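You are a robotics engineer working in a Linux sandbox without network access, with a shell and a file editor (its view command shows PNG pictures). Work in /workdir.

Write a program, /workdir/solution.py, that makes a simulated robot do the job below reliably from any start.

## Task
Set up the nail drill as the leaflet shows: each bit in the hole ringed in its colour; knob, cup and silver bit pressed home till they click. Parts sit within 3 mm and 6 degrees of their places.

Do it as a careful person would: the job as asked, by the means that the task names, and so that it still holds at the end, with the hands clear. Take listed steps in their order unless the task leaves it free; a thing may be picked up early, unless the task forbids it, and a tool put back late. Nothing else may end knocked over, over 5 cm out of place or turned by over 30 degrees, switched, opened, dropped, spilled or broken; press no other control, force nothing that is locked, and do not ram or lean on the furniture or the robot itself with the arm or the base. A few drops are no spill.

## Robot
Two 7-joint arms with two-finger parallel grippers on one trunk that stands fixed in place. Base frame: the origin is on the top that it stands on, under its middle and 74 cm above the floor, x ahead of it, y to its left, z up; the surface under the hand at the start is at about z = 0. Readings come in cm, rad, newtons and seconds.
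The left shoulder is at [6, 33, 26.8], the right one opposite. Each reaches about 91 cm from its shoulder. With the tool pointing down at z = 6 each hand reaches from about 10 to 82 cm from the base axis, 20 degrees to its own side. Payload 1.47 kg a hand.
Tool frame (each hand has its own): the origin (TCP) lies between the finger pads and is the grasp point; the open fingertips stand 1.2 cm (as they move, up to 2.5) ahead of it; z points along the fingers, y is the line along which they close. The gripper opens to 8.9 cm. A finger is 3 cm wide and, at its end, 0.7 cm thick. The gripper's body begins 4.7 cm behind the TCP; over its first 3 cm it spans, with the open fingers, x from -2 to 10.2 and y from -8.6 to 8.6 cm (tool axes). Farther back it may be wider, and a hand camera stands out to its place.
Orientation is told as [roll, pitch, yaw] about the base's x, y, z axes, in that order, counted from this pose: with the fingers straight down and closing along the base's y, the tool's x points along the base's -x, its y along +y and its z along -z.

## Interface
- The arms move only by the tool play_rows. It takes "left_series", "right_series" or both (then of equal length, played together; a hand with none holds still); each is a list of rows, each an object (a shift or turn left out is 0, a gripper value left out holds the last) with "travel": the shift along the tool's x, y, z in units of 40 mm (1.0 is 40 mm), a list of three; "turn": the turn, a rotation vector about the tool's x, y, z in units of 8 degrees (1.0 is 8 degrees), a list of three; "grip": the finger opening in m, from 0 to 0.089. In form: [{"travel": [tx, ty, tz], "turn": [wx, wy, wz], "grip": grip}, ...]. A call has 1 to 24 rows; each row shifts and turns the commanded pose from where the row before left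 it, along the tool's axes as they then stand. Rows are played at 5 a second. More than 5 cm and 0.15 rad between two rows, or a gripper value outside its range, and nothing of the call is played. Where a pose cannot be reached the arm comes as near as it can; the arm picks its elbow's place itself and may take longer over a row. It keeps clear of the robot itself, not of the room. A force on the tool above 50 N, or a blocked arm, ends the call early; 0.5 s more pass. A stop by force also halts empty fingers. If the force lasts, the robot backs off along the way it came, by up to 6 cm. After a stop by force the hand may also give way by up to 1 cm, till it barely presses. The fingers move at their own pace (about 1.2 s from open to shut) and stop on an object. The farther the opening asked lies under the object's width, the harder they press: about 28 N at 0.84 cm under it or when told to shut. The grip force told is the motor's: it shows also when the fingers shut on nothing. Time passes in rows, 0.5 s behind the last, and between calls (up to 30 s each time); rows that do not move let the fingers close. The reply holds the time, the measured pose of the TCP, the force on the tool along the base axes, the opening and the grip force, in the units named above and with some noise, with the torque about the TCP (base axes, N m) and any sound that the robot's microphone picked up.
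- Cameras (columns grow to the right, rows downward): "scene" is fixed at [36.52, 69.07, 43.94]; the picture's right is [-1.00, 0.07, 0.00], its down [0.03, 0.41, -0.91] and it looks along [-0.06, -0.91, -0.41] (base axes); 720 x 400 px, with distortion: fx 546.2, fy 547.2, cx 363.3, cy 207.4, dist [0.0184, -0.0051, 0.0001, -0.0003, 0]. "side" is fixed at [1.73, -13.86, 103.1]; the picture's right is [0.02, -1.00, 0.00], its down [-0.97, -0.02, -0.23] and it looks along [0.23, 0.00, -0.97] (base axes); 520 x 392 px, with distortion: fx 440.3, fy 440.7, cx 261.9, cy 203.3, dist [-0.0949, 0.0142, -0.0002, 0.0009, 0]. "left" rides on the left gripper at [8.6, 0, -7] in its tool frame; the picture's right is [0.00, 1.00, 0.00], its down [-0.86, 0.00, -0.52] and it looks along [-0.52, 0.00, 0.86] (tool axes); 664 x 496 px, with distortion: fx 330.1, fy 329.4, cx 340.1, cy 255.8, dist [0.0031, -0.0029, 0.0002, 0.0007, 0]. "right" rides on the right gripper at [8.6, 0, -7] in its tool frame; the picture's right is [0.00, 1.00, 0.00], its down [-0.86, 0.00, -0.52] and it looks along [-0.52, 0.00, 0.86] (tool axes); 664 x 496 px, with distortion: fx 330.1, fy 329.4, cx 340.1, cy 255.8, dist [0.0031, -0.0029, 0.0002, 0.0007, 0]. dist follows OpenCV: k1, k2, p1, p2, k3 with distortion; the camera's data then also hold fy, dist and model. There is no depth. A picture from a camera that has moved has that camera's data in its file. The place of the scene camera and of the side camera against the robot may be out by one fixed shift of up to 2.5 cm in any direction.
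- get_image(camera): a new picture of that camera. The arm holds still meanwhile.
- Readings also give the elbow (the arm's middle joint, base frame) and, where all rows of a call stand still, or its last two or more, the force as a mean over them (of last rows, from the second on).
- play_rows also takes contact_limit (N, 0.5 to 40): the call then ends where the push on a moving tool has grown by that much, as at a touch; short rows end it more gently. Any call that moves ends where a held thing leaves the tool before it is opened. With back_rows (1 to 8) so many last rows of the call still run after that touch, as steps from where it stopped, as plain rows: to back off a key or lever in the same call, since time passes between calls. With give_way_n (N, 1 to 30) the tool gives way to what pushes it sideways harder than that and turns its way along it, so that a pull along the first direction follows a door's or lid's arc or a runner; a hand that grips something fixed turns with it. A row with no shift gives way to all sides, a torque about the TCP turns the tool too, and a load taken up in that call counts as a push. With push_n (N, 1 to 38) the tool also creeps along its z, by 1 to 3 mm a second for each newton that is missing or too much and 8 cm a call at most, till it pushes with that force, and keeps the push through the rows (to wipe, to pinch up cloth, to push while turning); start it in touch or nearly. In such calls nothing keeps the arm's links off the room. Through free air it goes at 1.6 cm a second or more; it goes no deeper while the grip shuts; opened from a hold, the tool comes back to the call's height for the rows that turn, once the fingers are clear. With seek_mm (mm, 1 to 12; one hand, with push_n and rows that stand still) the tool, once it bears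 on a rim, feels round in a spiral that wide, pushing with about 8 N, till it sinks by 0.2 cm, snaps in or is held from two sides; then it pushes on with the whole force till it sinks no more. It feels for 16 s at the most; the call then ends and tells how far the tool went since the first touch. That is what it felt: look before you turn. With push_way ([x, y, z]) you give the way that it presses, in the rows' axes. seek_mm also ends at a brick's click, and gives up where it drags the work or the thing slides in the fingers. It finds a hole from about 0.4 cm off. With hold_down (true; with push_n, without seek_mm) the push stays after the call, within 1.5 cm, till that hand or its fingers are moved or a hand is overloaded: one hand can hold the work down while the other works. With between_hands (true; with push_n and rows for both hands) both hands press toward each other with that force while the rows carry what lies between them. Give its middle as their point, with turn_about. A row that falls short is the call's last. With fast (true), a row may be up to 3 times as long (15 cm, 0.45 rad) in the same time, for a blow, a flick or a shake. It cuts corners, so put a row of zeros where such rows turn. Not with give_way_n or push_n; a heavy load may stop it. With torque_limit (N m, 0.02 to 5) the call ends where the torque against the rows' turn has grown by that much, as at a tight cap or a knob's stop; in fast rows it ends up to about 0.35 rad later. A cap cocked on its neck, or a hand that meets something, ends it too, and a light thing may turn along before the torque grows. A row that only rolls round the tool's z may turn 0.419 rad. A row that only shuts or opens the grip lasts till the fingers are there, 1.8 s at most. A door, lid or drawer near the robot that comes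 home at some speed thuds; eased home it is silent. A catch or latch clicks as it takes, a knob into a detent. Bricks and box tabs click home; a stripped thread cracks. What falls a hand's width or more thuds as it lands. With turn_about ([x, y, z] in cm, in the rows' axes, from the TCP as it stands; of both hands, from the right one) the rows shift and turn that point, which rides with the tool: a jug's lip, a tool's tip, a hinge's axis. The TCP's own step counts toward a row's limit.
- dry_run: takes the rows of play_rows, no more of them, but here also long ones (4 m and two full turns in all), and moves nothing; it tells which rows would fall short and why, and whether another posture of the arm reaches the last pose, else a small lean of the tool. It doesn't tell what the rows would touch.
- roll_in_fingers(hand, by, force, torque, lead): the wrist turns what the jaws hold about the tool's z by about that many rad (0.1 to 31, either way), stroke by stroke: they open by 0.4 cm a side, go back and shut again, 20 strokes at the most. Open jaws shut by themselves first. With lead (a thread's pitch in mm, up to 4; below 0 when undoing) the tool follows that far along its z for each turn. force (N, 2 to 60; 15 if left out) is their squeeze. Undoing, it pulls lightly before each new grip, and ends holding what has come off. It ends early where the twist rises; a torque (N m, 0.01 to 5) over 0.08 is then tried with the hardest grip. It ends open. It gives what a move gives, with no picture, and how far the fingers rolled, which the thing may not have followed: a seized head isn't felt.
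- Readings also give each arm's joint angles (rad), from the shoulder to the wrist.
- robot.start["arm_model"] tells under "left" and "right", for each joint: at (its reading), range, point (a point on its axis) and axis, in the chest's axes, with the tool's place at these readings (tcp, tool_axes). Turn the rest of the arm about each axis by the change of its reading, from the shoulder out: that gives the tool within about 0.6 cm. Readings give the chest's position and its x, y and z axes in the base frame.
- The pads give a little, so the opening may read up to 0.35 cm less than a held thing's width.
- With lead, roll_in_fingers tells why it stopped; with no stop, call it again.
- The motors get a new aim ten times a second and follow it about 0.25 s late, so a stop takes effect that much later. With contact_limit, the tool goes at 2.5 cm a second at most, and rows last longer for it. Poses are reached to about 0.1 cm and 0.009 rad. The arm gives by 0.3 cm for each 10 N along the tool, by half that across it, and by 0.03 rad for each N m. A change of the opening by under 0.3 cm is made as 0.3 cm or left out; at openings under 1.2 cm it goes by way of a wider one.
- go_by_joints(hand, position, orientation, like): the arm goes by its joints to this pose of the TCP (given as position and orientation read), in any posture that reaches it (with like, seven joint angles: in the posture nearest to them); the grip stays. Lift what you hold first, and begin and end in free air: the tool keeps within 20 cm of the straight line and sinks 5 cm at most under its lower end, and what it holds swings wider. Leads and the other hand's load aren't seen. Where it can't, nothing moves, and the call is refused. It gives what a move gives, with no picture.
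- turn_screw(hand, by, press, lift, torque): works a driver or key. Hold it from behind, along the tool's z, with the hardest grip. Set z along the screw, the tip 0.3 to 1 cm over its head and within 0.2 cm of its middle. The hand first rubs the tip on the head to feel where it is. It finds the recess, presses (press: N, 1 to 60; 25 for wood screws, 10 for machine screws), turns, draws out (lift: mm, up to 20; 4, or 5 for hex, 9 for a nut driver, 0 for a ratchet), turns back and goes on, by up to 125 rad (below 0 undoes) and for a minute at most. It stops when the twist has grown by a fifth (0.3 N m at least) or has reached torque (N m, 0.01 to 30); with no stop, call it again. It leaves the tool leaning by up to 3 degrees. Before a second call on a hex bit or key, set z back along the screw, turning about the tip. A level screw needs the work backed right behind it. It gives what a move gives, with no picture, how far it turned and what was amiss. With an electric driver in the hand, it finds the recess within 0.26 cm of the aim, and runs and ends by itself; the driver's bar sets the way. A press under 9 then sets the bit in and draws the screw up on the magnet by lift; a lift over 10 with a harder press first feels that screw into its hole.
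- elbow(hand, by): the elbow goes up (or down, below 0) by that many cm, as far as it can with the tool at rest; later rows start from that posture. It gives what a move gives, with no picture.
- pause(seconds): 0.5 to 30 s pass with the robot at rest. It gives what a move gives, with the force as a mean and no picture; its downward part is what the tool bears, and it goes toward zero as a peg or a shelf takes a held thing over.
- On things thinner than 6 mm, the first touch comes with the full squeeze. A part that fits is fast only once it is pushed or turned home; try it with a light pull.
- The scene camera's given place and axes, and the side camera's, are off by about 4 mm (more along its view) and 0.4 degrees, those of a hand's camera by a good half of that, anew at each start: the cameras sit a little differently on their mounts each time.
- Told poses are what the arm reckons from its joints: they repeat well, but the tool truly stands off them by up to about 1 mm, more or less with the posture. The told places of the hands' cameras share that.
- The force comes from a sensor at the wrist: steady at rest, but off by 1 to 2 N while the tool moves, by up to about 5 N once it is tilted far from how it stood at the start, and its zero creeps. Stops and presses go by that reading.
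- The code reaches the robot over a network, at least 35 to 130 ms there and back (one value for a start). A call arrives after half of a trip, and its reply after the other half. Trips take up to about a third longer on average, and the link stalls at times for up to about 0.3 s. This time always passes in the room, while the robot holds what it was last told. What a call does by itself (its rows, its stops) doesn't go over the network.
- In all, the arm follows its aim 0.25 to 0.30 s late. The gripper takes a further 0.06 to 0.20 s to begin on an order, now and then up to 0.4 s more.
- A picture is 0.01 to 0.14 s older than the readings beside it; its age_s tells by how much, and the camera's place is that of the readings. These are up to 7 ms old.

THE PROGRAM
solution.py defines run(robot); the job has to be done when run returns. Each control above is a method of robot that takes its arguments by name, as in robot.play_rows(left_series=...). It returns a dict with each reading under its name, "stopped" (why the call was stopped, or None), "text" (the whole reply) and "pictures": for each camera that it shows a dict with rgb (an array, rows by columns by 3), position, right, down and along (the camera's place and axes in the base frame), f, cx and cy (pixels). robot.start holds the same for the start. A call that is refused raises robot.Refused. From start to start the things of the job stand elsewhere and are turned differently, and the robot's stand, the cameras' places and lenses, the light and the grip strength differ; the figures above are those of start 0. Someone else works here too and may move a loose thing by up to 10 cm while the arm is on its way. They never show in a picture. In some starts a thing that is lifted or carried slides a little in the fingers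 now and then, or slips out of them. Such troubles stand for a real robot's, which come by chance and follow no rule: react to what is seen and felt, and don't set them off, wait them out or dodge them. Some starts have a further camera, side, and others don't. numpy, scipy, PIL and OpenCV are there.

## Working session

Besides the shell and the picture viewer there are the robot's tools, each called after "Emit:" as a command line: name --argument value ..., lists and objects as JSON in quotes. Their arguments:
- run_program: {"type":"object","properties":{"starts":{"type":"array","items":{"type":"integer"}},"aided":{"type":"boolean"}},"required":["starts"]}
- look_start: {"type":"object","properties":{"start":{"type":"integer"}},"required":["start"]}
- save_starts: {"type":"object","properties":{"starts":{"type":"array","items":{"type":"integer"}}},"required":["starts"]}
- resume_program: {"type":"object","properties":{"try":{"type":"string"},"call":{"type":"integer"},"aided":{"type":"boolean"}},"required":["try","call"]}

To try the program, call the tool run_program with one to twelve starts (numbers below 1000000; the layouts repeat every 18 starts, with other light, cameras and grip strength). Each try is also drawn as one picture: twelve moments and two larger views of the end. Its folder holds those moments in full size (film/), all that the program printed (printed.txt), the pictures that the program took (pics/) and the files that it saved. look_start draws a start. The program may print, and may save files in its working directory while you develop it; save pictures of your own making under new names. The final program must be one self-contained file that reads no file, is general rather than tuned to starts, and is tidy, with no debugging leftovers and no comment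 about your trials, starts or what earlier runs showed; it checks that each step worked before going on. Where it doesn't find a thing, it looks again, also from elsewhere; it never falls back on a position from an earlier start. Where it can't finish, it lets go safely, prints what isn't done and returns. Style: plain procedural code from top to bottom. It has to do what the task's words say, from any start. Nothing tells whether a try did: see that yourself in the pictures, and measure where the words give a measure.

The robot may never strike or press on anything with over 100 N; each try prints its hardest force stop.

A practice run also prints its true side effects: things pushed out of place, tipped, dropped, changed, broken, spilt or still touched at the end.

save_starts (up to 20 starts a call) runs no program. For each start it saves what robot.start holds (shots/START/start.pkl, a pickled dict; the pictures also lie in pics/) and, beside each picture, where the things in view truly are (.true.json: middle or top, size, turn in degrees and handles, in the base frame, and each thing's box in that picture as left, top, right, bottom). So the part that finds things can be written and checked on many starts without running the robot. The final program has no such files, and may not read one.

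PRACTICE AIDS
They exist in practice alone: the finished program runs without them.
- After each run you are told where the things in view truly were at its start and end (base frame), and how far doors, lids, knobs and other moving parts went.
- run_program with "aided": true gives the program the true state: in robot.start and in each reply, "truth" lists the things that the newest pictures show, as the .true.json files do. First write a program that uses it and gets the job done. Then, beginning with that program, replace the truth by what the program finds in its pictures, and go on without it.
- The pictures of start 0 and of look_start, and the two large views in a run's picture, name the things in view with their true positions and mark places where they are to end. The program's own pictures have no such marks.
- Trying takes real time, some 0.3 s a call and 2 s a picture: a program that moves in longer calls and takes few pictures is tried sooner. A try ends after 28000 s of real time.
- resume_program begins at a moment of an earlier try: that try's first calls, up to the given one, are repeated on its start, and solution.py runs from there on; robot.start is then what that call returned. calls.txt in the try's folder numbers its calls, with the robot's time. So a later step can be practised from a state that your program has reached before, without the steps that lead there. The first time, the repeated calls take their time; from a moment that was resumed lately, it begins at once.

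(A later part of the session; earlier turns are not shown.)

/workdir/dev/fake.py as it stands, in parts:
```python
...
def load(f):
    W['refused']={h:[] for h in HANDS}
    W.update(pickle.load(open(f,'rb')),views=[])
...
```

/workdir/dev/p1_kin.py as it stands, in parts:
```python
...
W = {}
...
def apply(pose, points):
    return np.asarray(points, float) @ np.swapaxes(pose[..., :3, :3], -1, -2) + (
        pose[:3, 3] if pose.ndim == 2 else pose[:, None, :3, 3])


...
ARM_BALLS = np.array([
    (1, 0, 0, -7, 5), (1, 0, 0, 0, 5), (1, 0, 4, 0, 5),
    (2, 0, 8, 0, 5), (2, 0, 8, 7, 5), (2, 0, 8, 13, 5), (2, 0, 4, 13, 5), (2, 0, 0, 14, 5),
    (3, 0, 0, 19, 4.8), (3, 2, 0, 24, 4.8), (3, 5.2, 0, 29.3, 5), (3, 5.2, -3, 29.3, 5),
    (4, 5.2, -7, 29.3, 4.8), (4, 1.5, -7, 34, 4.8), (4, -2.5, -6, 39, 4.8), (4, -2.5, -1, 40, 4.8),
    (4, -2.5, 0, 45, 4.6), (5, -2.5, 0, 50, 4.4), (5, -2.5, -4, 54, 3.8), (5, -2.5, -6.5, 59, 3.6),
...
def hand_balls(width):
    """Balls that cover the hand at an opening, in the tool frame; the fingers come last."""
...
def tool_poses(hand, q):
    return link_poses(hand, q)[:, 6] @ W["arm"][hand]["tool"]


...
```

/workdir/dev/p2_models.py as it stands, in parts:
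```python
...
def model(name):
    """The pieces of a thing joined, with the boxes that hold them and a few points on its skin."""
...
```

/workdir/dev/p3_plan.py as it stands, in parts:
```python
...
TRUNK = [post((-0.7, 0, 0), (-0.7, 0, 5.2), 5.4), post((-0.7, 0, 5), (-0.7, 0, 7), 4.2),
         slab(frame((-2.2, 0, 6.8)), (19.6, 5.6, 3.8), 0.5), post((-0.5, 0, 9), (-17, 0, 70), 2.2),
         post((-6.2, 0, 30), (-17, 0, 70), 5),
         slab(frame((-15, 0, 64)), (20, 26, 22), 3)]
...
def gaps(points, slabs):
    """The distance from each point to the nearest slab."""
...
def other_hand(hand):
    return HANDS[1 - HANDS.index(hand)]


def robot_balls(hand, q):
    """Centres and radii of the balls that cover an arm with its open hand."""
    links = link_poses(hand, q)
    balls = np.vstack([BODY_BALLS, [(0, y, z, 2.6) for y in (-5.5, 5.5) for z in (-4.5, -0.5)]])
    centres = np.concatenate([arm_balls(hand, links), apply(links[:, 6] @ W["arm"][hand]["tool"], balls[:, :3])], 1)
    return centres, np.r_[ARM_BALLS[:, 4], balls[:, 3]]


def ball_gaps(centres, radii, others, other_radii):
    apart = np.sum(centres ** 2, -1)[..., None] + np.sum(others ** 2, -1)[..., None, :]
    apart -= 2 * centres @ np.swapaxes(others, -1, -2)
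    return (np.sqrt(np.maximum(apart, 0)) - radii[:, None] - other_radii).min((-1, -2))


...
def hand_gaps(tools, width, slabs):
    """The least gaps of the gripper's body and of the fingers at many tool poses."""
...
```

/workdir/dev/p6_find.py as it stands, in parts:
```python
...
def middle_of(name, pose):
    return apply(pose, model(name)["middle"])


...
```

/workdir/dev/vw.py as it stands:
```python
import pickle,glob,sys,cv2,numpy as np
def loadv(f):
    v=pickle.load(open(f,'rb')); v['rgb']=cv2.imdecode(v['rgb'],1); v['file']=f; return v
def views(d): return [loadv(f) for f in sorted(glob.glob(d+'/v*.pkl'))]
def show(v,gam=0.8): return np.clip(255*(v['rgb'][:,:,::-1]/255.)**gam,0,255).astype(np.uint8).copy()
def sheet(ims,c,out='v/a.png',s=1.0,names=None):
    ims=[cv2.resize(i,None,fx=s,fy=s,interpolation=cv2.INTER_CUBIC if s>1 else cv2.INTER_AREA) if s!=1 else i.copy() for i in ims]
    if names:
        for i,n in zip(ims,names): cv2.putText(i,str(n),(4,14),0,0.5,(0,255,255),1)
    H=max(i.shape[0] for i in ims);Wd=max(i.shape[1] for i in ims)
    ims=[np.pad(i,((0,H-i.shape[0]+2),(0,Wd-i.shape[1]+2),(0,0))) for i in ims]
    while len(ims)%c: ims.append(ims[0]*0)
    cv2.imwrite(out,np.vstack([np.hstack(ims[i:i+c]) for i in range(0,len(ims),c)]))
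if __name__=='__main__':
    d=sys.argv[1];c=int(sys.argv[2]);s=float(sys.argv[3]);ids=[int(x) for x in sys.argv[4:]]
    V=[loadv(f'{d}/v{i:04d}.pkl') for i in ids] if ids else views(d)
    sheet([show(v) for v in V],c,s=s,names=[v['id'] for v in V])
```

```bash
cd /workdir && cat > dev/t39.py <<'EOF'
exec(open('/workdir/dev/env.py').read())
def feats(hand,q,other):
    q=np.atleast_2d(q); cen,r=robot_balls(hand,q); n=len(ARM_BALLS); link=np.r_[ARM_BALLS[:,0],np.full(len(r)-n,7)]
    near=link<4; far=(link>5); far[-4:]=False
    own=ball_gaps(cen[:,far],r[far],cen[:,near],r[near])[0]
    tool=tool_poses(hand,q)
    body,fing=hand_gaps(tool,2.9,TRUNK)
    wr=(gaps(cen[:,(link>3)&(link<7)],TRUNK)-r[(link>3)&(link<7)]).min()
    oc,orr=robot_balls(other_hand(hand),other); oth=ball_gaps(cen[:,:-4],r[:-4],oc[0],orr)[0]
    # which body ball is nearest
    b=hand_balls(2.9); g=gaps(apply(tool[0],b[:,:3]),TRUNK)-b[:,3]; i=g.argmin()
    return f"own {own:5.1f} body {body[0]:5.1f} fing {fing[0]:5.1f} wrist {wr:5.1f} oth {oth:5.1f} q4 {q[0,3]:.2f} ball {b[i,:3].round(0)}"
for s in (0,18,36):
    for r in pickle.load(open(f'/workdir/runs/021_start{s}/edge.pkl','rb')):
        h=r['hand']; o=r['q1'][other_hand(h)]; n=len(r['qs'])-1
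        if r['reached']<n:
            print(h[0],r['k'],f"{r['reached']:2d}/{n:2d} REF ",feats(h,r['qs'][r['reached']+1],o), '| rows', feats(h,r['q2'][h],o)[:50] if 'q2' in r else '', str(r.get('stop'))[:20])
        else: print(h[0],r['k'],f"{r['reached']:2d}/{n:2d} all ",feats(h,r['qs'][-1],o), 'dq',np.abs(r['q1'][h]-r['qs'][-1]).max().round(2))
EOF
python dev/t39.py | sort -k2,2 -s | cut -c1-190
```

```text
l 0 16/24 REF  own   1.0 body   2.0 fing   3.9 wrist  12.4 oth  31.0 q4 2.95 ball [ 9.  0. -7.] | rows own   4.6 body   5.1 fing   6.1 wrist  16.2 oth  3 out of reach
l 0 20/26 REF  own   1.8 body   3.0 fing   2.1 wrist  15.0 oth  34.5 q4 2.82 ball [ 1. -2.  2.] | rows own   4.8 body   5.6 fing   5.0 wrist  17.9 oth  3 out of reach
l 0 15/22 REF  own   0.8 body   1.7 fing   4.8 wrist  13.6 oth  22.7 q4 2.94 ball [ 9.  0. -7.] | rows own   4.2 body   4.7 fing   6.1 wrist  13.9 oth  2 out of reach
r 0  7/ 7 all  own   5.8 body   7.6 fing   6.4 wrist   8.8 oth  28.9 q4 3.09 ball [-4.  1. -9.] dq 1.06
r 0 13/19 REF  own   1.4 body   2.1 fing   5.3 wrist   9.9 oth  24.5 q4 3.02 ball [ 9.  0. -7.] | rows own   4.0 body   4.6 fing   6.2 wrist  10.5 oth  2 out of reach
r 0 14/25 REF  own   0.3 body   6.1 fing   4.8 wrist   7.7 oth  15.8 q4 2.69 ball [1. 2. 2.] | rows own   1.5 body   6.1 fing   4.7 wrist   7.7 oth  1 out of reach
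l 0 17/22 REF  own   5.2 body   6.0 fing   2.8 wrist   6.3 oth  17.2 q4 2.69 ball [ 1. -2.  2.] | rows own   7.6 body   6.5 fing   5.2 wrist   5.6 oth  1 out of reach
l 0 18/25 REF  own   2.2 body   3.2 fing   2.7 wrist  11.5 oth  27.6 q4 2.82 ball [1. 2. 2.] | rows own   6.2 body   6.9 fing   6.2 wrist   8.7 oth  2 out of reach
l 0 16/21 REF  own  12.3 body   3.4 fing   2.7 wrist   3.0 oth  17.1 q4 2.65 ball [ 0. -4. -4.] | rows  None
r 0 20/24 REF  own   2.4 body   3.6 fing   1.6 wrist  15.4 oth  34.2 q4 2.79 ball [1. 2. 2.] | rows own   4.6 body   5.5 fing   3.8 wrist  17.5 oth  3 out of reach
r 0 17/23 REF  own   0.2 body   1.3 fing   3.7 wrist   6.1 oth  27.0 q4 2.92 ball [ 9.  0. -7.] | rows own   3.6 body   4.2 fing   6.2 wrist   2.9 oth  2 out of reach
r 0 18/24 REF  own   1.2 body   2.2 fing   2.5 wrist  12.5 oth  31.7 q4 3.03 ball [ 9.  0. -7.] | rows own   4.6 body   5.2 fing   6.0 wrist  15.5 oth  2 out of reach
r 0 19/20 REF  own   0.7 body   5.6 fing   1.8 wrist  17.0 oth  44.5 q4 2.69 ball [ 1. -2.  2.] | rows own   1.1 body   5.7 fing   1.9 wrist  17.1 oth  4 None
r 0 20/24 REF  own   1.8 body   3.0 fing   1.5 wrist  14.5 oth  33.3 q4 2.85 ball [1. 2. 2.] | rows own   3.8 body   4.7 fing   3.5 wrist  16.4 oth  3 out of reach
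r 0 19/25 REF  own   4.6 body   5.3 fing   2.4 wrist  17.3 oth  35.0 q4 2.68 ball [1. 2. 2.] | rows own   7.6 body   8.0 fing   5.4 wrist  20.3 oth  3 out of reach
r 0 12/12 all  own   4.3 body   5.8 fing   4.4 wrist  12.9 oth  29.8 q4 3.10 ball [ 0. -6. -5.] dq 1.63
r 0  3/ 3 all  own   5.8 body   7.1 fing   6.0 wrist   8.4 oth  24.4 q4 3.09 ball [ 0. -6. -5.] dq 1.55
r 0  3/ 3 all  own   5.8 body   7.1 fing   6.0 wrist   8.4 oth  24.4 q4 3.09 ball [ 0. -6. -5.] dq 1.6
r 0 10/10 all  own   1.9 body   2.6 fing   6.3 wrist  10.1 oth  29.0 q4 3.09 ball [ 9.  0. -7.] dq 1.98
l 0 20/24 REF  own   5.0 body   5.3 fing   1.4 wrist  12.9 oth  39.1 q4 2.91 ball [-1. -2.  2.] | rows own   7.3 body   6.3 fing   3.8 wrist  13.7 oth  4 out of reach
l 0 18/24 REF  own   0.2 body   5.4 fing   2.3 wrist  15.5 oth  41.7 q4 2.80 ball [1. 2. 2.] | rows own   2.8 body   8.7 fing   5.9 wrist  18.9 oth  4 out of reach
l 0 16/25 REF  own   0.4 body   6.0 fing   3.9 wrist  18.1 oth  44.7 q4 2.67 ball [1. 2. 2.] | rows own   1.6 body   7.7 fing   5.8 wrist  20.0 oth  4 out of reach
l 0  0/ 4 REF  own   6.7 body   9.7 fing   6.3 wrist  11.9 oth  32.4 q4 3.05 ball [-4. -1. -9.] | rows own  23.3 body  -0.9 fing  -4.4 wrist  15.3 oth  3 out of reach
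r 0  3/ 3 all  own   5.6 body   7.9 fing   6.2 wrist   3.5 oth  25.0 q4 3.10 ball [-4. -1. -9.] dq 1.33
r 0  2/23 REF  own   9.3 body  10.9 fing   6.2 wrist  15.4 oth  29.1 q4 2.98 ball [-1. -2.  2.] | rows  None
r 0 19/25 REF  own   5.6 body   5.8 fing   2.2 wrist  13.7 oth  38.2 q4 2.89 ball [-1.  2.  2.] | rows own   8.1 body   6.6 fing   4.8 wrist  16.0 oth  4 out of reach
r 0 15/16 REF  own   1.0 body   1.7 fing   4.3 wrist   4.0 oth  22.9 q4 3.10 ball [ 9.  0. -7.] | rows own   1.0 body   1.7 fing   4.3 wrist  12.3 oth  2 None
r 0 14/21 REF  own   0.8 body   1.7 fing   4.9 wrist  13.8 oth  30.0 q4 3.01 ball [ 9.  0. -7.] | rows own   4.7 body   5.3 fing   6.3 wrist  15.1 oth  3 out of reach
l 0 20/24 REF  own   4.1 body   4.8 fing   1.5 wrist  16.5 oth  36.4 q4 2.71 ball [ 1. -2.  2.] | rows own   6.1 body   6.7 fing   3.5 wrist  18.6 oth  3 out of reach
l 0 19/25 REF  own   0.5 body   1.8 fing   2.5 wrist  13.9 oth  33.1 q4 2.92 ball [ 9.  0. -7.] | rows own   3.6 body   4.3 fing   5.5 wrist  16.7 oth  3 out of reach
r 0 19/24 REF  own   5.2 body   5.5 fing   2.2 wrist  13.9 oth  36.4 q4 2.92 ball [-1. -2.  2.] | rows own   7.8 body   7.0 fing   4.8 wrist  16.4 oth  3 out of reach
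r 0  4/ 4 all  own   5.6 body   7.6 fing   6.5 wrist   1.5 oth  24.6 q4 3.10 ball [-4. -1. -9.] dq 2.0
r 0 19/25 REF  own   4.5 body   4.9 fing   2.4 wrist  12.5 oth  34.8 q4 2.97 ball [-1. -2.  2.] | rows own   7.8 body   7.9 fing   5.6 wrist  15.6 oth  3 out of reach
r 0 20/24 REF  own   3.7 body   4.2 fing   1.7 wrist  10.9 oth  33.9 q4 3.01 ball [-1.  2.  2.] | rows own   6.0 body   6.3 fing   3.9 wrist  10.9 oth  3 out of reach
l 0 18/18 all  own   0.5 body   6.2 fing   3.1 wrist  17.9 oth  44.1 q4 2.68 ball [1. 2. 2.] dq 0.25
l 0  4/ 8 REF  own   6.5 body   8.0 fing   6.2 wrist   9.6 oth  30.4 q4 3.06 ball [-4. -1. -9.] | rows own   3.8 body   6.1 fing   5.8 wrist  12.1 oth  3 None
l 0 19/24 REF  own   3.0 body   3.9 fing   1.8 wrist  15.2 oth  36.2 q4 2.78 ball [1. 2. 2.] | rows own   5.1 body   5.8 fing   3.9 wrist  17.2 oth  3 out of reach
l 0 17/17 all  own  -0.9 body   0.2 fing   4.0 wrist  11.9 oth  26.9 q4 3.10 ball [ 9.  0. -7.] dq 2.58
l 0 18/22 REF  own   0.9 body   1.2 fing   1.8 wrist   8.8 oth  34.1 q4 2.93 ball [-4.  1. -9.] | rows own   3.3 body   3.6 fing   3.9 wrist  10.3 oth  3 out of reach
l 0  5/ 5 all  own   5.1 body   5.3 fing   6.4 wrist  10.0 oth  24.8 q4 3.10 ball [10.  0. -9.] dq 1.61
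l 0 18/24 REF  own   1.2 body   2.2 fing   2.5 wrist  13.0 oth  33.0 q4 2.99 ball [ 9.  0. -7.] | rows own   4.7 body   5.3 fing   6.1 wrist  16.2 oth  3 out of reach
r 0 10/12 REF  own   5.6 body   5.9 fing   6.2 wrist   9.0 oth  29.1 q4 3.08 ball [-4. -1. -9.] | rows  None
l 0 19/24 REF  own   3.8 body   4.5 fing   2.1 wrist  16.6 oth  34.9 q4 2.71 ball [1. 2. 2.] | rows own   6.4 body   7.0 fing   4.8 wrist  19.3 oth  3 out of reach
l 0  2/ 2 all  own   5.9 body   9.2 fing   6.3 wrist  14.3 oth  28.8 q4 3.09 ball [ 0. -6. -5.] dq 1.07
l 0 19/24 REF  own   4.6 body   5.2 fing   1.9 wrist  15.5 oth  35.7 q4 2.75 ball [ 1. -2.  2.] | rows own   6.9 body   7.2 fing   4.2 wrist  17.6 oth  3 out of reach
r 0 10/14 REF  own   1.3 body   2.1 fing   6.2 wrist  13.5 oth  26.8 q4 3.06 ball [ 9.  0. -7.] | rows own   3.4 body   4.1 fing   6.2 wrist  15.1 oth  2 out of reach
r 0 19/24 REF  own   4.7 body   6.7 fing   1.9 wrist  16.6 oth  44.5 q4 2.71 ball [ 1. -2.  2.] | rows own   7.2 body   7.5 fing   4.0 wrist  18.5 oth  4 out of reach
r 0 19/24 REF  own   2.5 body   3.5 fing   1.9 wrist  14.9 oth  36.0 q4 2.80 ball [ 1. -2.  2.] | rows own   4.8 body   5.6 fing   4.2 wrist  17.0 oth  3 out of reach
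l 0 14/14 all  own  25.5 body   4.3 fing   5.5 wrist   7.1 oth  -0.4 q4 2.14 ball [-4. -1. -9.] dq 1.79
l 0 18/25 REF  own   2.8 body   3.8 fing   2.9 wrist  12.6 oth  26.6 q4 2.78 ball [1. 2. 2.] | rows own   6.2 body   6.9 fing   6.2 wrist  10.3 oth  2 out of reach
l 0 19/25 REF  own   5.2 body   5.6 fing   2.4 wrist  13.7 oth  36.5 q4 2.92 ball [-1.  2.  2.] | rows own   8.4 body   7.2 fing   5.6 wrist  16.8 oth  3 out of reach
r 0  0/25 REF  own  14.7 body   7.1 fing   6.2 wrist  22.7 oth  40.8 q4 2.61 ball [-1. -2.  2.] | rows own  16.2 body   1.2 fing   0.6 wrist  23.0 oth  3 out of reach
r 0 18/24 REF  own   3.9 body   4.8 fing   2.4 wrist  15.8 oth  36.8 q4 2.66 ball [ 1. -2.  2.] | rows own   6.5 body   7.2 fing   5.0 wrist  17.5 oth  3 out of reach
r 0 19/24 REF  own   4.9 body   5.6 fing   1.9 wrist  17.1 oth  37.9 q4 2.55 ball [1. 2. 2.] | rows own   8.0 body   7.2 fing   4.9 wrist  20.0 oth  3 out of reach
r 0 20/24 REF  own   4.2 body   4.5 fing   1.5 wrist  12.4 oth  35.4 q4 2.97 ball [-1. -2.  2.] | rows own   6.6 body   6.7 fing   3.9 wrist  14.2 oth  3 out of reach
l 0 18/24 REF  own   4.6 body   4.9 fing   2.4 wrist  10.7 oth  36.2 q4 2.97 ball [-1. -2.  2.] | rows own   7.9 body   7.0 fing   5.7 wrist  13.7 oth  3 out of reach
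l 0 16/22 REF  own   1.3 body   2.1 fing   3.6 wrist   3.1 oth  25.4 q4 3.02 ball [ 9.  0. -7.] | rows own   4.5 body   5.1 fing   6.2 wrist   7.4 oth  2 out of reach
l 0 19/22 REF  own  -0.1 body   1.0 fing   2.1 wrist   1.2 oth  23.6 q4 3.06 ball [ 9.  0. -7.] | rows own   2.6 body   2.8 fing   3.1 wrist  12.6 oth  3 out of reach
l 0 13/19 REF  own   0.5 body   1.4 fing   5.9 wrist  13.9 oth  32.3 q4 3.01 ball [ 9.  0. -7.] | rows own   3.9 body   4.6 fing   6.2 wrist  16.9 oth  3 out of reach
l 0 15/24 REF  own   1.7 body   2.4 fing   4.2 wrist  14.0 oth  24.3 q4 2.98 ball [ 9.  0. -7.] | rows own   5.6 body   6.1 fing   6.3 wrist  13.9 oth  2 out of reach
l 0 19/24 REF  own   4.5 body   5.3 fing   1.9 wrist  14.9 oth  35.9 q4 2.79 ball [ 1. -2.  2.] | rows own   6.7 body   7.3 fing   4.1 wrist  16.9 oth  3 out of reach
r 1  5/ 8 REF  own   5.2 body   6.5 fing   6.3 wrist   8.9 oth  28.6 q4 3.06 ball [ 9.  0. -7.] | rows  None
r 1 14/16 REF  own  25.5 body   4.5 fing   4.8 wrist  11.4 oth   0.2 q4 2.10 ball [-4. -1. -9.] | rows own  25.5 body   5.4 fing   5.6 wrist  11.2 oth    out of reach
r 1 11/16 REF  own  25.5 body   6.0 fing   6.3 wrist  11.1 oth   1.2 q4 2.15 ball [-4. -1. -9.] | rows  None
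r 1 11/13 REF  own  25.5 body   4.8 fing   6.2 wrist   8.5 oth   0.0 q4 2.17 ball [-4. -1. -9.] | rows own  25.5 body   6.2 fing   6.2 wrist   8.2 oth    out of reach
l 1 14/17 REF  own  25.5 body   5.0 fing   4.5 wrist  10.8 oth   0.1 q4 2.23 ball [ 1. -2.  2.] | rows own  25.5 body   6.5 fing   6.1 wrist  11.1 oth    out of reach
l 1 19/23 REF  own  25.5 body   2.3 fing   2.1 wrist   6.6 oth  -0.3 q4 2.18 ball [ 1. -2.  2.] | rows own  25.5 body   4.2 fing   4.4 wrist   6.7 oth    out of reach
r 1 13/24 REF  own   3.6 body   4.3 fing   5.0 wrist  14.6 oth  30.1 q4 2.96 ball [ 9.  0. -7.] | rows  None
r 1 15/16 REF  own  25.5 body   3.9 fing   4.9 wrist  10.2 oth  -0.2 q4 2.13 ball [-4. -1. -9.] | rows own  25.5 body   4.3 fing   5.3 wrist  10.2 oth  - None
r 1 13/16 REF  own  25.5 body   6.4 fing   5.2 wrist  15.0 oth   0.3 q4 2.10 ball [1. 2. 2.] | rows own  25.5 body   7.7 fing   6.3 wrist  15.5 oth    out of reach
r 1 14/14 all  own   4.4 body   4.9 fing   5.7 wrist  12.8 oth  27.4 q4 3.10 ball [-4. -1. -9.] dq 2.26
r 1 10/14 REF  own  25.5 body   5.8 fing   4.5 wrist   9.2 oth   0.9 q4 2.16 ball [ 0. -6. -5.] | rows own  25.5 body   7.6 fing   6.2 wrist   8.7 oth    out of reach
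l 1  0/ 2 REF  own   6.3 body   7.1 fing   6.4 wrist   7.5 oth  23.6 q4 3.08 ball [ 0. -6. -5.] | rows own  23.7 body   2.2 fing   5.3 wrist   7.1 oth    out of reach
l 1 11/11 all  own   3.7 body   5.3 fing   5.7 wrist  13.1 oth  28.6 q4 3.09 ball [ 9.  0. -7.] dq 2.61
l 1 11/12 REF  own  25.5 body   5.0 fing   6.3 wrist  12.6 oth  -0.2 q4 2.02 ball [-4.  1. -9.] | rows own  25.5 body   5.1 fing   6.5 wrist  12.8 oth  - None
r 1 13/17 REF  own  25.5 body   5.7 fing   5.4 wrist  10.2 oth   0.3 q4 2.21 ball [1. 2. 2.] | rows own  25.5 body   7.5 fing   6.2 wrist  11.1 oth    out of reach
r 1 13/15 REF  own  25.5 body   5.2 fing   5.3 wrist  12.6 oth  -0.2 q4 1.79 ball [-4. -1. -9.] | rows own  25.5 body   6.2 fing   6.3 wrist  13.5 oth    out of reach
l 1  0/ 2 REF  own   6.3 body   9.6 fing   6.3 wrist  14.6 oth  28.5 q4 3.08 ball [ 0. -6. -5.] | rows own  25.5 body   5.9 fing  -0.4 wrist  19.5 oth  1 out of reach
r 1  6/ 6 all  own   5.1 body   5.4 fing   6.3 wrist  12.9 oth  25.3 q4 3.10 ball [10.  0. -9.] dq 2.33
l 1 12/14 REF  own  25.5 body   4.8 fing   6.0 wrist   7.3 oth  -0.1 q4 2.15 ball [-4. -1. -9.] | rows own  25.5 body   5.7 fing   6.3 wrist   7.9 oth    out of reach
l 1  8/ 8 all  own   5.6 body   7.0 fing   5.6 wrist   8.4 oth  28.5 q4 3.10 ball [ 0. -6. -5.] dq 2.46
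l 2 25/25 all  own  12.0 body   0.4 fing  -0.2 wrist   5.3 oth  16.9 q4 2.88 ball [ 1. -2.  1.] dq 0.07
l 2 22/22 all  own  11.8 body   2.6 fing  -0.2 wrist   7.0 oth  17.8 q4 2.89 ball [-1. -3. -2.] dq 0.03
r 2 20/20 all  own  12.9 body   2.5 fing  -0.3 wrist   8.8 oth  17.1 q4 2.85 ball [ 1.  3. -2.] dq 0.01
r 2 21/21 all  own  14.1 body   2.7 fing  -0.1 wrist  10.6 oth  17.4 q4 2.79 ball [-1. -3. -2.] dq 0.01
l 2 25/25 all  own  21.5 body   2.5 fing   0.1 wrist   5.2 oth   6.9 q4 2.54 ball [-1. -2.  2.] dq 0.04
l 2 23/23 all  own  22.1 body   2.7 fing  -0.2 wrist   4.4 oth   6.3 q4 2.53 ball [-1. -3. -2.] dq 0.05
l 2  0/14 REF  own  11.1 body   4.0 fing   5.2 wrist   8.5 oth  18.4 q4 2.90 ball [ 9.  0. -7.] | rows own  20.3 body  -0.7 fing  -2.7 wrist   3.5 oth    out of reach
l 2 23/23 all  own  10.3 body   3.1 fing  -0.2 wrist  11.3 oth  21.4 q4 2.90 ball [-0.  2.  1.] dq 0.03
l 2 21/23 REF  own  10.2 body   3.4 fing   0.3 wrist  11.8 oth  21.8 q4 2.90 ball [-0.  2.  1.] | rows own   8.3 body   8.2 fing   5.4 wrist  13.6 oth  2 stopped in row 14 (l
l 2 23/23 all  own  22.5 body   2.7 fing  -0.3 wrist   5.3 oth   6.0 q4 2.49 ball [-1. -3. -2.] dq 0.06
l 2 21/21 all  own  13.8 body   1.6 fing   1.2 wrist  -0.1 oth  14.4 q4 2.56 ball [ 0. -4. -4.] dq 0.02
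l 2 25/25 all  own  22.0 body   3.2 fing  -0.1 wrist   4.7 oth   6.3 q4 2.51 ball [-1. -2.  2.] dq 0.06
l 2 23/23 all  own  21.5 body   2.5 fing  -0.2 wrist   6.0 oth   7.8 q4 2.51 ball [-1.  3. -2.] dq 0.07
r 2 23/23 all  own  21.5 body   2.5 fing  -0.2 wrist   6.0 oth   7.8 q4 2.51 ball [-1. -3. -2.] dq 0.64
r 2 25/25 all  own  12.4 body   2.6 fing  -0.2 wrist   6.7 oth  16.0 q4 2.83 ball [-1. -2.  1.] dq 0.04
r 2 21/21 all  own  21.4 body   2.3 fing   0.1 wrist   6.8 oth   8.3 q4 2.53 ball [ 1. -2.  2.] dq 0.03
r 2  0/21 REF  own  25.5 body   8.1 fing   6.2 wrist  14.4 oth   9.4 q4 2.29 ball [ 9.  0. -7.] | rows own   3.9 body   2.9 fing   1.3 wrist   9.5 oth  2 None
l 2 24/24 all  own  10.3 body   3.0 fing   0.1 wrist   8.0 oth  18.3 q4 2.90 ball [-1.  2.  2.] dq 0.04
l 2 26/26 all  own  11.5 body   2.7 fing  -0.1 wrist  -1.5 oth  14.6 q4 2.56 ball [-1.  2.  2.] dq 0.01
r 2 25/25 all  own  16.3 body   2.0 fing  -0.1 wrist   4.4 oth   6.3 q4 2.53 ball [ 1. -2.  2.] dq 0.07
r 2 24/24 all  own  13.3 body   2.6 fing  -0.3 wrist  12.6 oth  19.9 q4 2.84 ball [-0.  2.  1.] dq 0.03
r 2 21/21 all  own  20.4 body   2.6 fing  -0.2 wrist   7.1 oth   9.2 q4 2.56 ball [-1.  3. -2.] dq 0.01
r 2 23/23 all  own  11.2 body   2.9 fing   0.0 wrist  11.3 oth  20.3 q4 2.89 ball [-0. -2.  1.] dq 0.02
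r 2 21/21 all  own  21.4 body   3.2 fing  -0.1 wrist  10.0 oth  10.7 q4 2.48 ball [ 1. -2.  2.] dq 0.07
r 2  6/ 6 all  own   5.6 body   7.1 fing   6.5 wrist  13.2 oth  29.9 q4 3.10 ball [ 9.  0. -7.] dq 2.23
r 2 22/22 all  own  12.5 body   3.2 fing  -0.1 wrist   8.5 oth  16.6 q4 2.84 ball [-1. -2.  2.] dq 0.05
l 2  0/24 REF  own  14.1 body   7.5 fing   6.2 wrist  26.4 oth  38.5 q4 2.36 ball [ 1. -2.  2.] | rows own   6.9 body   2.6 fing   0.2 wrist  17.7 oth  3 out of reach
l 2 10/10 all  own   5.6 body   6.4 fing   6.2 wrist   8.6 oth  28.5 q4 3.10 ball [-4. -1. -9.] dq 2.44
l 2 15/15 all  own   4.2 body   4.7 fing   5.2 wrist  12.7 oth  25.6 q4 3.09 ball [-4.  1. -9.] dq 1.4
r 2 19/19 all  own  10.8 body   0.0 fing   2.2 wrist   7.8 oth  19.1 q4 2.92 ball [10.  0. -9.] dq 0.06
r 2  0/ 5 REF  own   7.4 body   7.8 fing   6.2 wrist  15.3 oth  31.7 q4 3.04 ball [10.  0. -9.] | rows own  19.9 body   4.6 fing   7.7 wrist  18.9 oth  3 out of reach
l 2 16/16 all  own   3.9 body   4.3 fing   4.6 wrist  12.2 oth  30.5 q4 3.10 ball [-4. -1. -9.] dq 1.21
r 2 21/21 all  own  13.7 body   3.9 fing  -0.1 wrist  12.1 oth  20.0 q4 2.81 ball [-1. -2.  2.] dq 0.05
l 2 21/21 all  own  21.7 body  -0.1 fing   0.8 wrist   6.5 oth   7.7 q4 2.53 ball [10.  0. -9.] dq 0.03
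r 2 22/22 all  own  21.1 body  -0.3 fing   0.0 wrist   6.7 oth   8.5 q4 2.54 ball [10.  0. -9.] dq 0.04
l 2 22/22 all  own  14.5 body   2.9 fing  -0.1 wrist  12.1 oth  19.4 q4 2.80 ball [ 0. -2.  1.] dq 0.01
l 2 23/23 all  own  21.9 body   2.8 fing  -0.0 wrist   5.2 oth   6.6 q4 2.53 ball [-1.  2.  1.] dq 0.04
```

```bash
cd /workdir && cat > /tmp/a.py <<'EOF'
exec(open('/workdir/dev/env.py').read())
print(W['arm']['right']['range']); print(W['arm']['right']['axis'].round(1)); print(W['arm']['left']['axis'].round(1))
L=pickle.load(open('dev/layouts0.pkl','rb'))
for k,T in (L.items() if isinstance(L,dict) else enumerate(L)):
    out=[]
    for n,p in T.items():
        if n in('leaflet',): continue
        pts=apply(p,model(n)['edge']); d=np.linalg.norm(np.abs(pts[:,:2])*(np.sign(pts[:,:1])*(1,0)+(0,1))-(6,33),axis=1).min()-4.8
        if d<10: out.append(f"{n} {middle_of(n,p)[:2].round(1)} {d:.1f}")
    print(k,out)
for d in sorted(glob.glob('runs/019*')+glob.glob('runs/020*')):
    c=sorted(glob.glob(d+'/c0*.pkl'))
    if c: w=pickle.load(open(c[0],'rb')); print(d,len(c),w['park']['left'].round(1),w['park']['right'].round(1))
EOF
python /tmp/a.py
```

```text
[[-3.054 -2.025 -3.054 -0.052 -3.054 -1.658 -3.054]
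 [ 3.054  2.059  3.054  3.159  3.054  3.107  3.054]]
[[ 0.  0.  1.]
 [-0.  1.  0.]
 [-0.  0.  1.]
 [-0.  1. -0.]
 [ 0.  0.  1.]
 [-0.  1. -0.]
 [-0.  0.  1.]]
[[ 0.  0. -1.]
 [ 0.  1.  0.]
 [-0. -0. -1.]
 [ 0.  1.  0.]
 [ 0.  0. -1.]
 [ 0.  1.  0.]
 [ 0. -0. -1.]]
0 []
1 ['block [  4.5 -18. ] 3.6']
2 ['blue bit [14.7 39.8] 5.0', 'cup [18.7 27.5] 6.3']
3 ['block [19.  50.8] 9.5']
4 []
5 ['block [ 7.2 19.2] 1.8', 'orange sleeve 1 [ 17.3 -37.2] 6.6', 'purple sleeve 1 [  4.2 -24.2] 3.5']
6 ['block [ 9.5 15.7] 5.0', 'orange sleeve 2 [ 15.7 -28.2] 5.4', 'cup [ 17.  -21.6] 8.6']
7 []
8 ['block [  9.2 -14.3] 6.7', 'purple sleeve 1 [ 14.9 -28.6] 4.5']
9 ['purple sleeve 1 [ 16.2 -31.4] 4.9', 'purple sleeve 2 [ 14.2 -43. ] 7.5', 'knob [  3.3 -44.1] 5.3']
10 ['block [11.8 19.7] 7.2', 'cup [ 16.6 -20.6] 9.0']
11 ['red bit [20.  30.3] 7.6']
12 []
13 ['blue bit [14.1 24. ] 6.1', 'red bit [ 7.2 19.4] 8.5', 'orange sleeve 1 [ 18.  -35.6] 6.8', 'cup [ 11.1 -18.5] 7.8']
14 ['purple sleeve 2 [18.8 34.2] 7.4']
15 ['hood [20.3 22.5] 5.1']
16 ['purple sleeve 1 [ 16.2 -33.8] 4.8', 'purple sleeve 2 [  9.4 -24.6] 3.6']
17 ['block [12.5 17.6] 4.9', 'purple sleeve 2 [ 14.3 -20.3] 9.7', 'knob [ 17.7 -32.4] 5.5']
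runs/019_start2 17 [-0.8 -0.8  0.   2.3  0.   1.7  2.3] [-0.8 -0.8 -0.   2.3 -0.   1.7 -0.8]
runs/019_start3 16 [-0.8 -0.8  0.   2.3  0.   1.7  1.5] [-0.8 -0.8 -0.   2.3 -0.   1.7 -0.8]
runs/019_start4 17 [-0.8 -0.8 -0.   2.3 -0.   1.7 -2.4] [-0.7 -0.8 -0.   2.3 -0.   1.7 -2.3]
runs/019_start5 2 [-0.8 -0.8  0.   2.3  0.   1.7 -0.8] [-0.8 -0.8 -0.   2.3 -0.   1.7 -0.8]
runs/019_start6 17 [-0.7 -0.8 -0.   2.2 -0.   1.7 -2.3] [-0.8 -0.8  0.   2.3  0.   1.7  2.3]
runs/020_start10 17 [-0.8 -0.8 -0.   2.2 -0.   1.7 -2.3] [-0.8 -0.8  0.   2.3  0.   1.7  2.3]
runs/020_start11 17 [-0.7 -0.8 -0.   2.3 -0.   1.7 -2.3] [-0.8 -0.8  0.   2.3  0.   1.7  2.3]
runs/020_start12 17 [-0.8 -0.8  0.3  2.1  0.3  1.8 -2. ] [-0.7 -0.8 -0.   2.3 -0.   1.7 -2.3]
runs/020_start13 17 [-0.8 -0.8 -0.   2.3 -0.   1.7 -0.8] [-0.8 -0.8 -0.   2.3 -0.   1.7 -0.8]
runs/020_start16 1 [-0.8 -0.8  0.   2.3  0.   1.7  2.3] [-0.8 -0.8  0.   2.3  0.   1.7 -0.8]
runs/020_start17 17 [-0.8 -0.8 -0.   2.3 -0.   1.7 -0.8] [-0.8 -0.8 -0.   2.3 -0.   1.7 -0.8]
runs/020_start5 10 [-0.8 -0.8  0.   2.3  0.   1.7 -0.8] [-0.8 -0.8 -0.   2.3 -0.   1.7 -0.8]
runs/020_start7 17 [-0.8 -0.8 -0.   2.3 -0.   1.7 -0.8] [-0.8 -0.8 -0.   2.3 -0.   1.7 -0.8]
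runs/020_start8 9 [-0.8 -0.8 -0.   2.3 -0.   1.7 -0.8] [-0.8 -0.8 -0.   2.3 -0.   1.7 -0.8]
runs/020_start9 17 [-0.8 -0.8 -0.   2.3 -0.   1.7 -2.4] [-0.8 -0.8  0.   2.3  0.   1.7  2.3]
```

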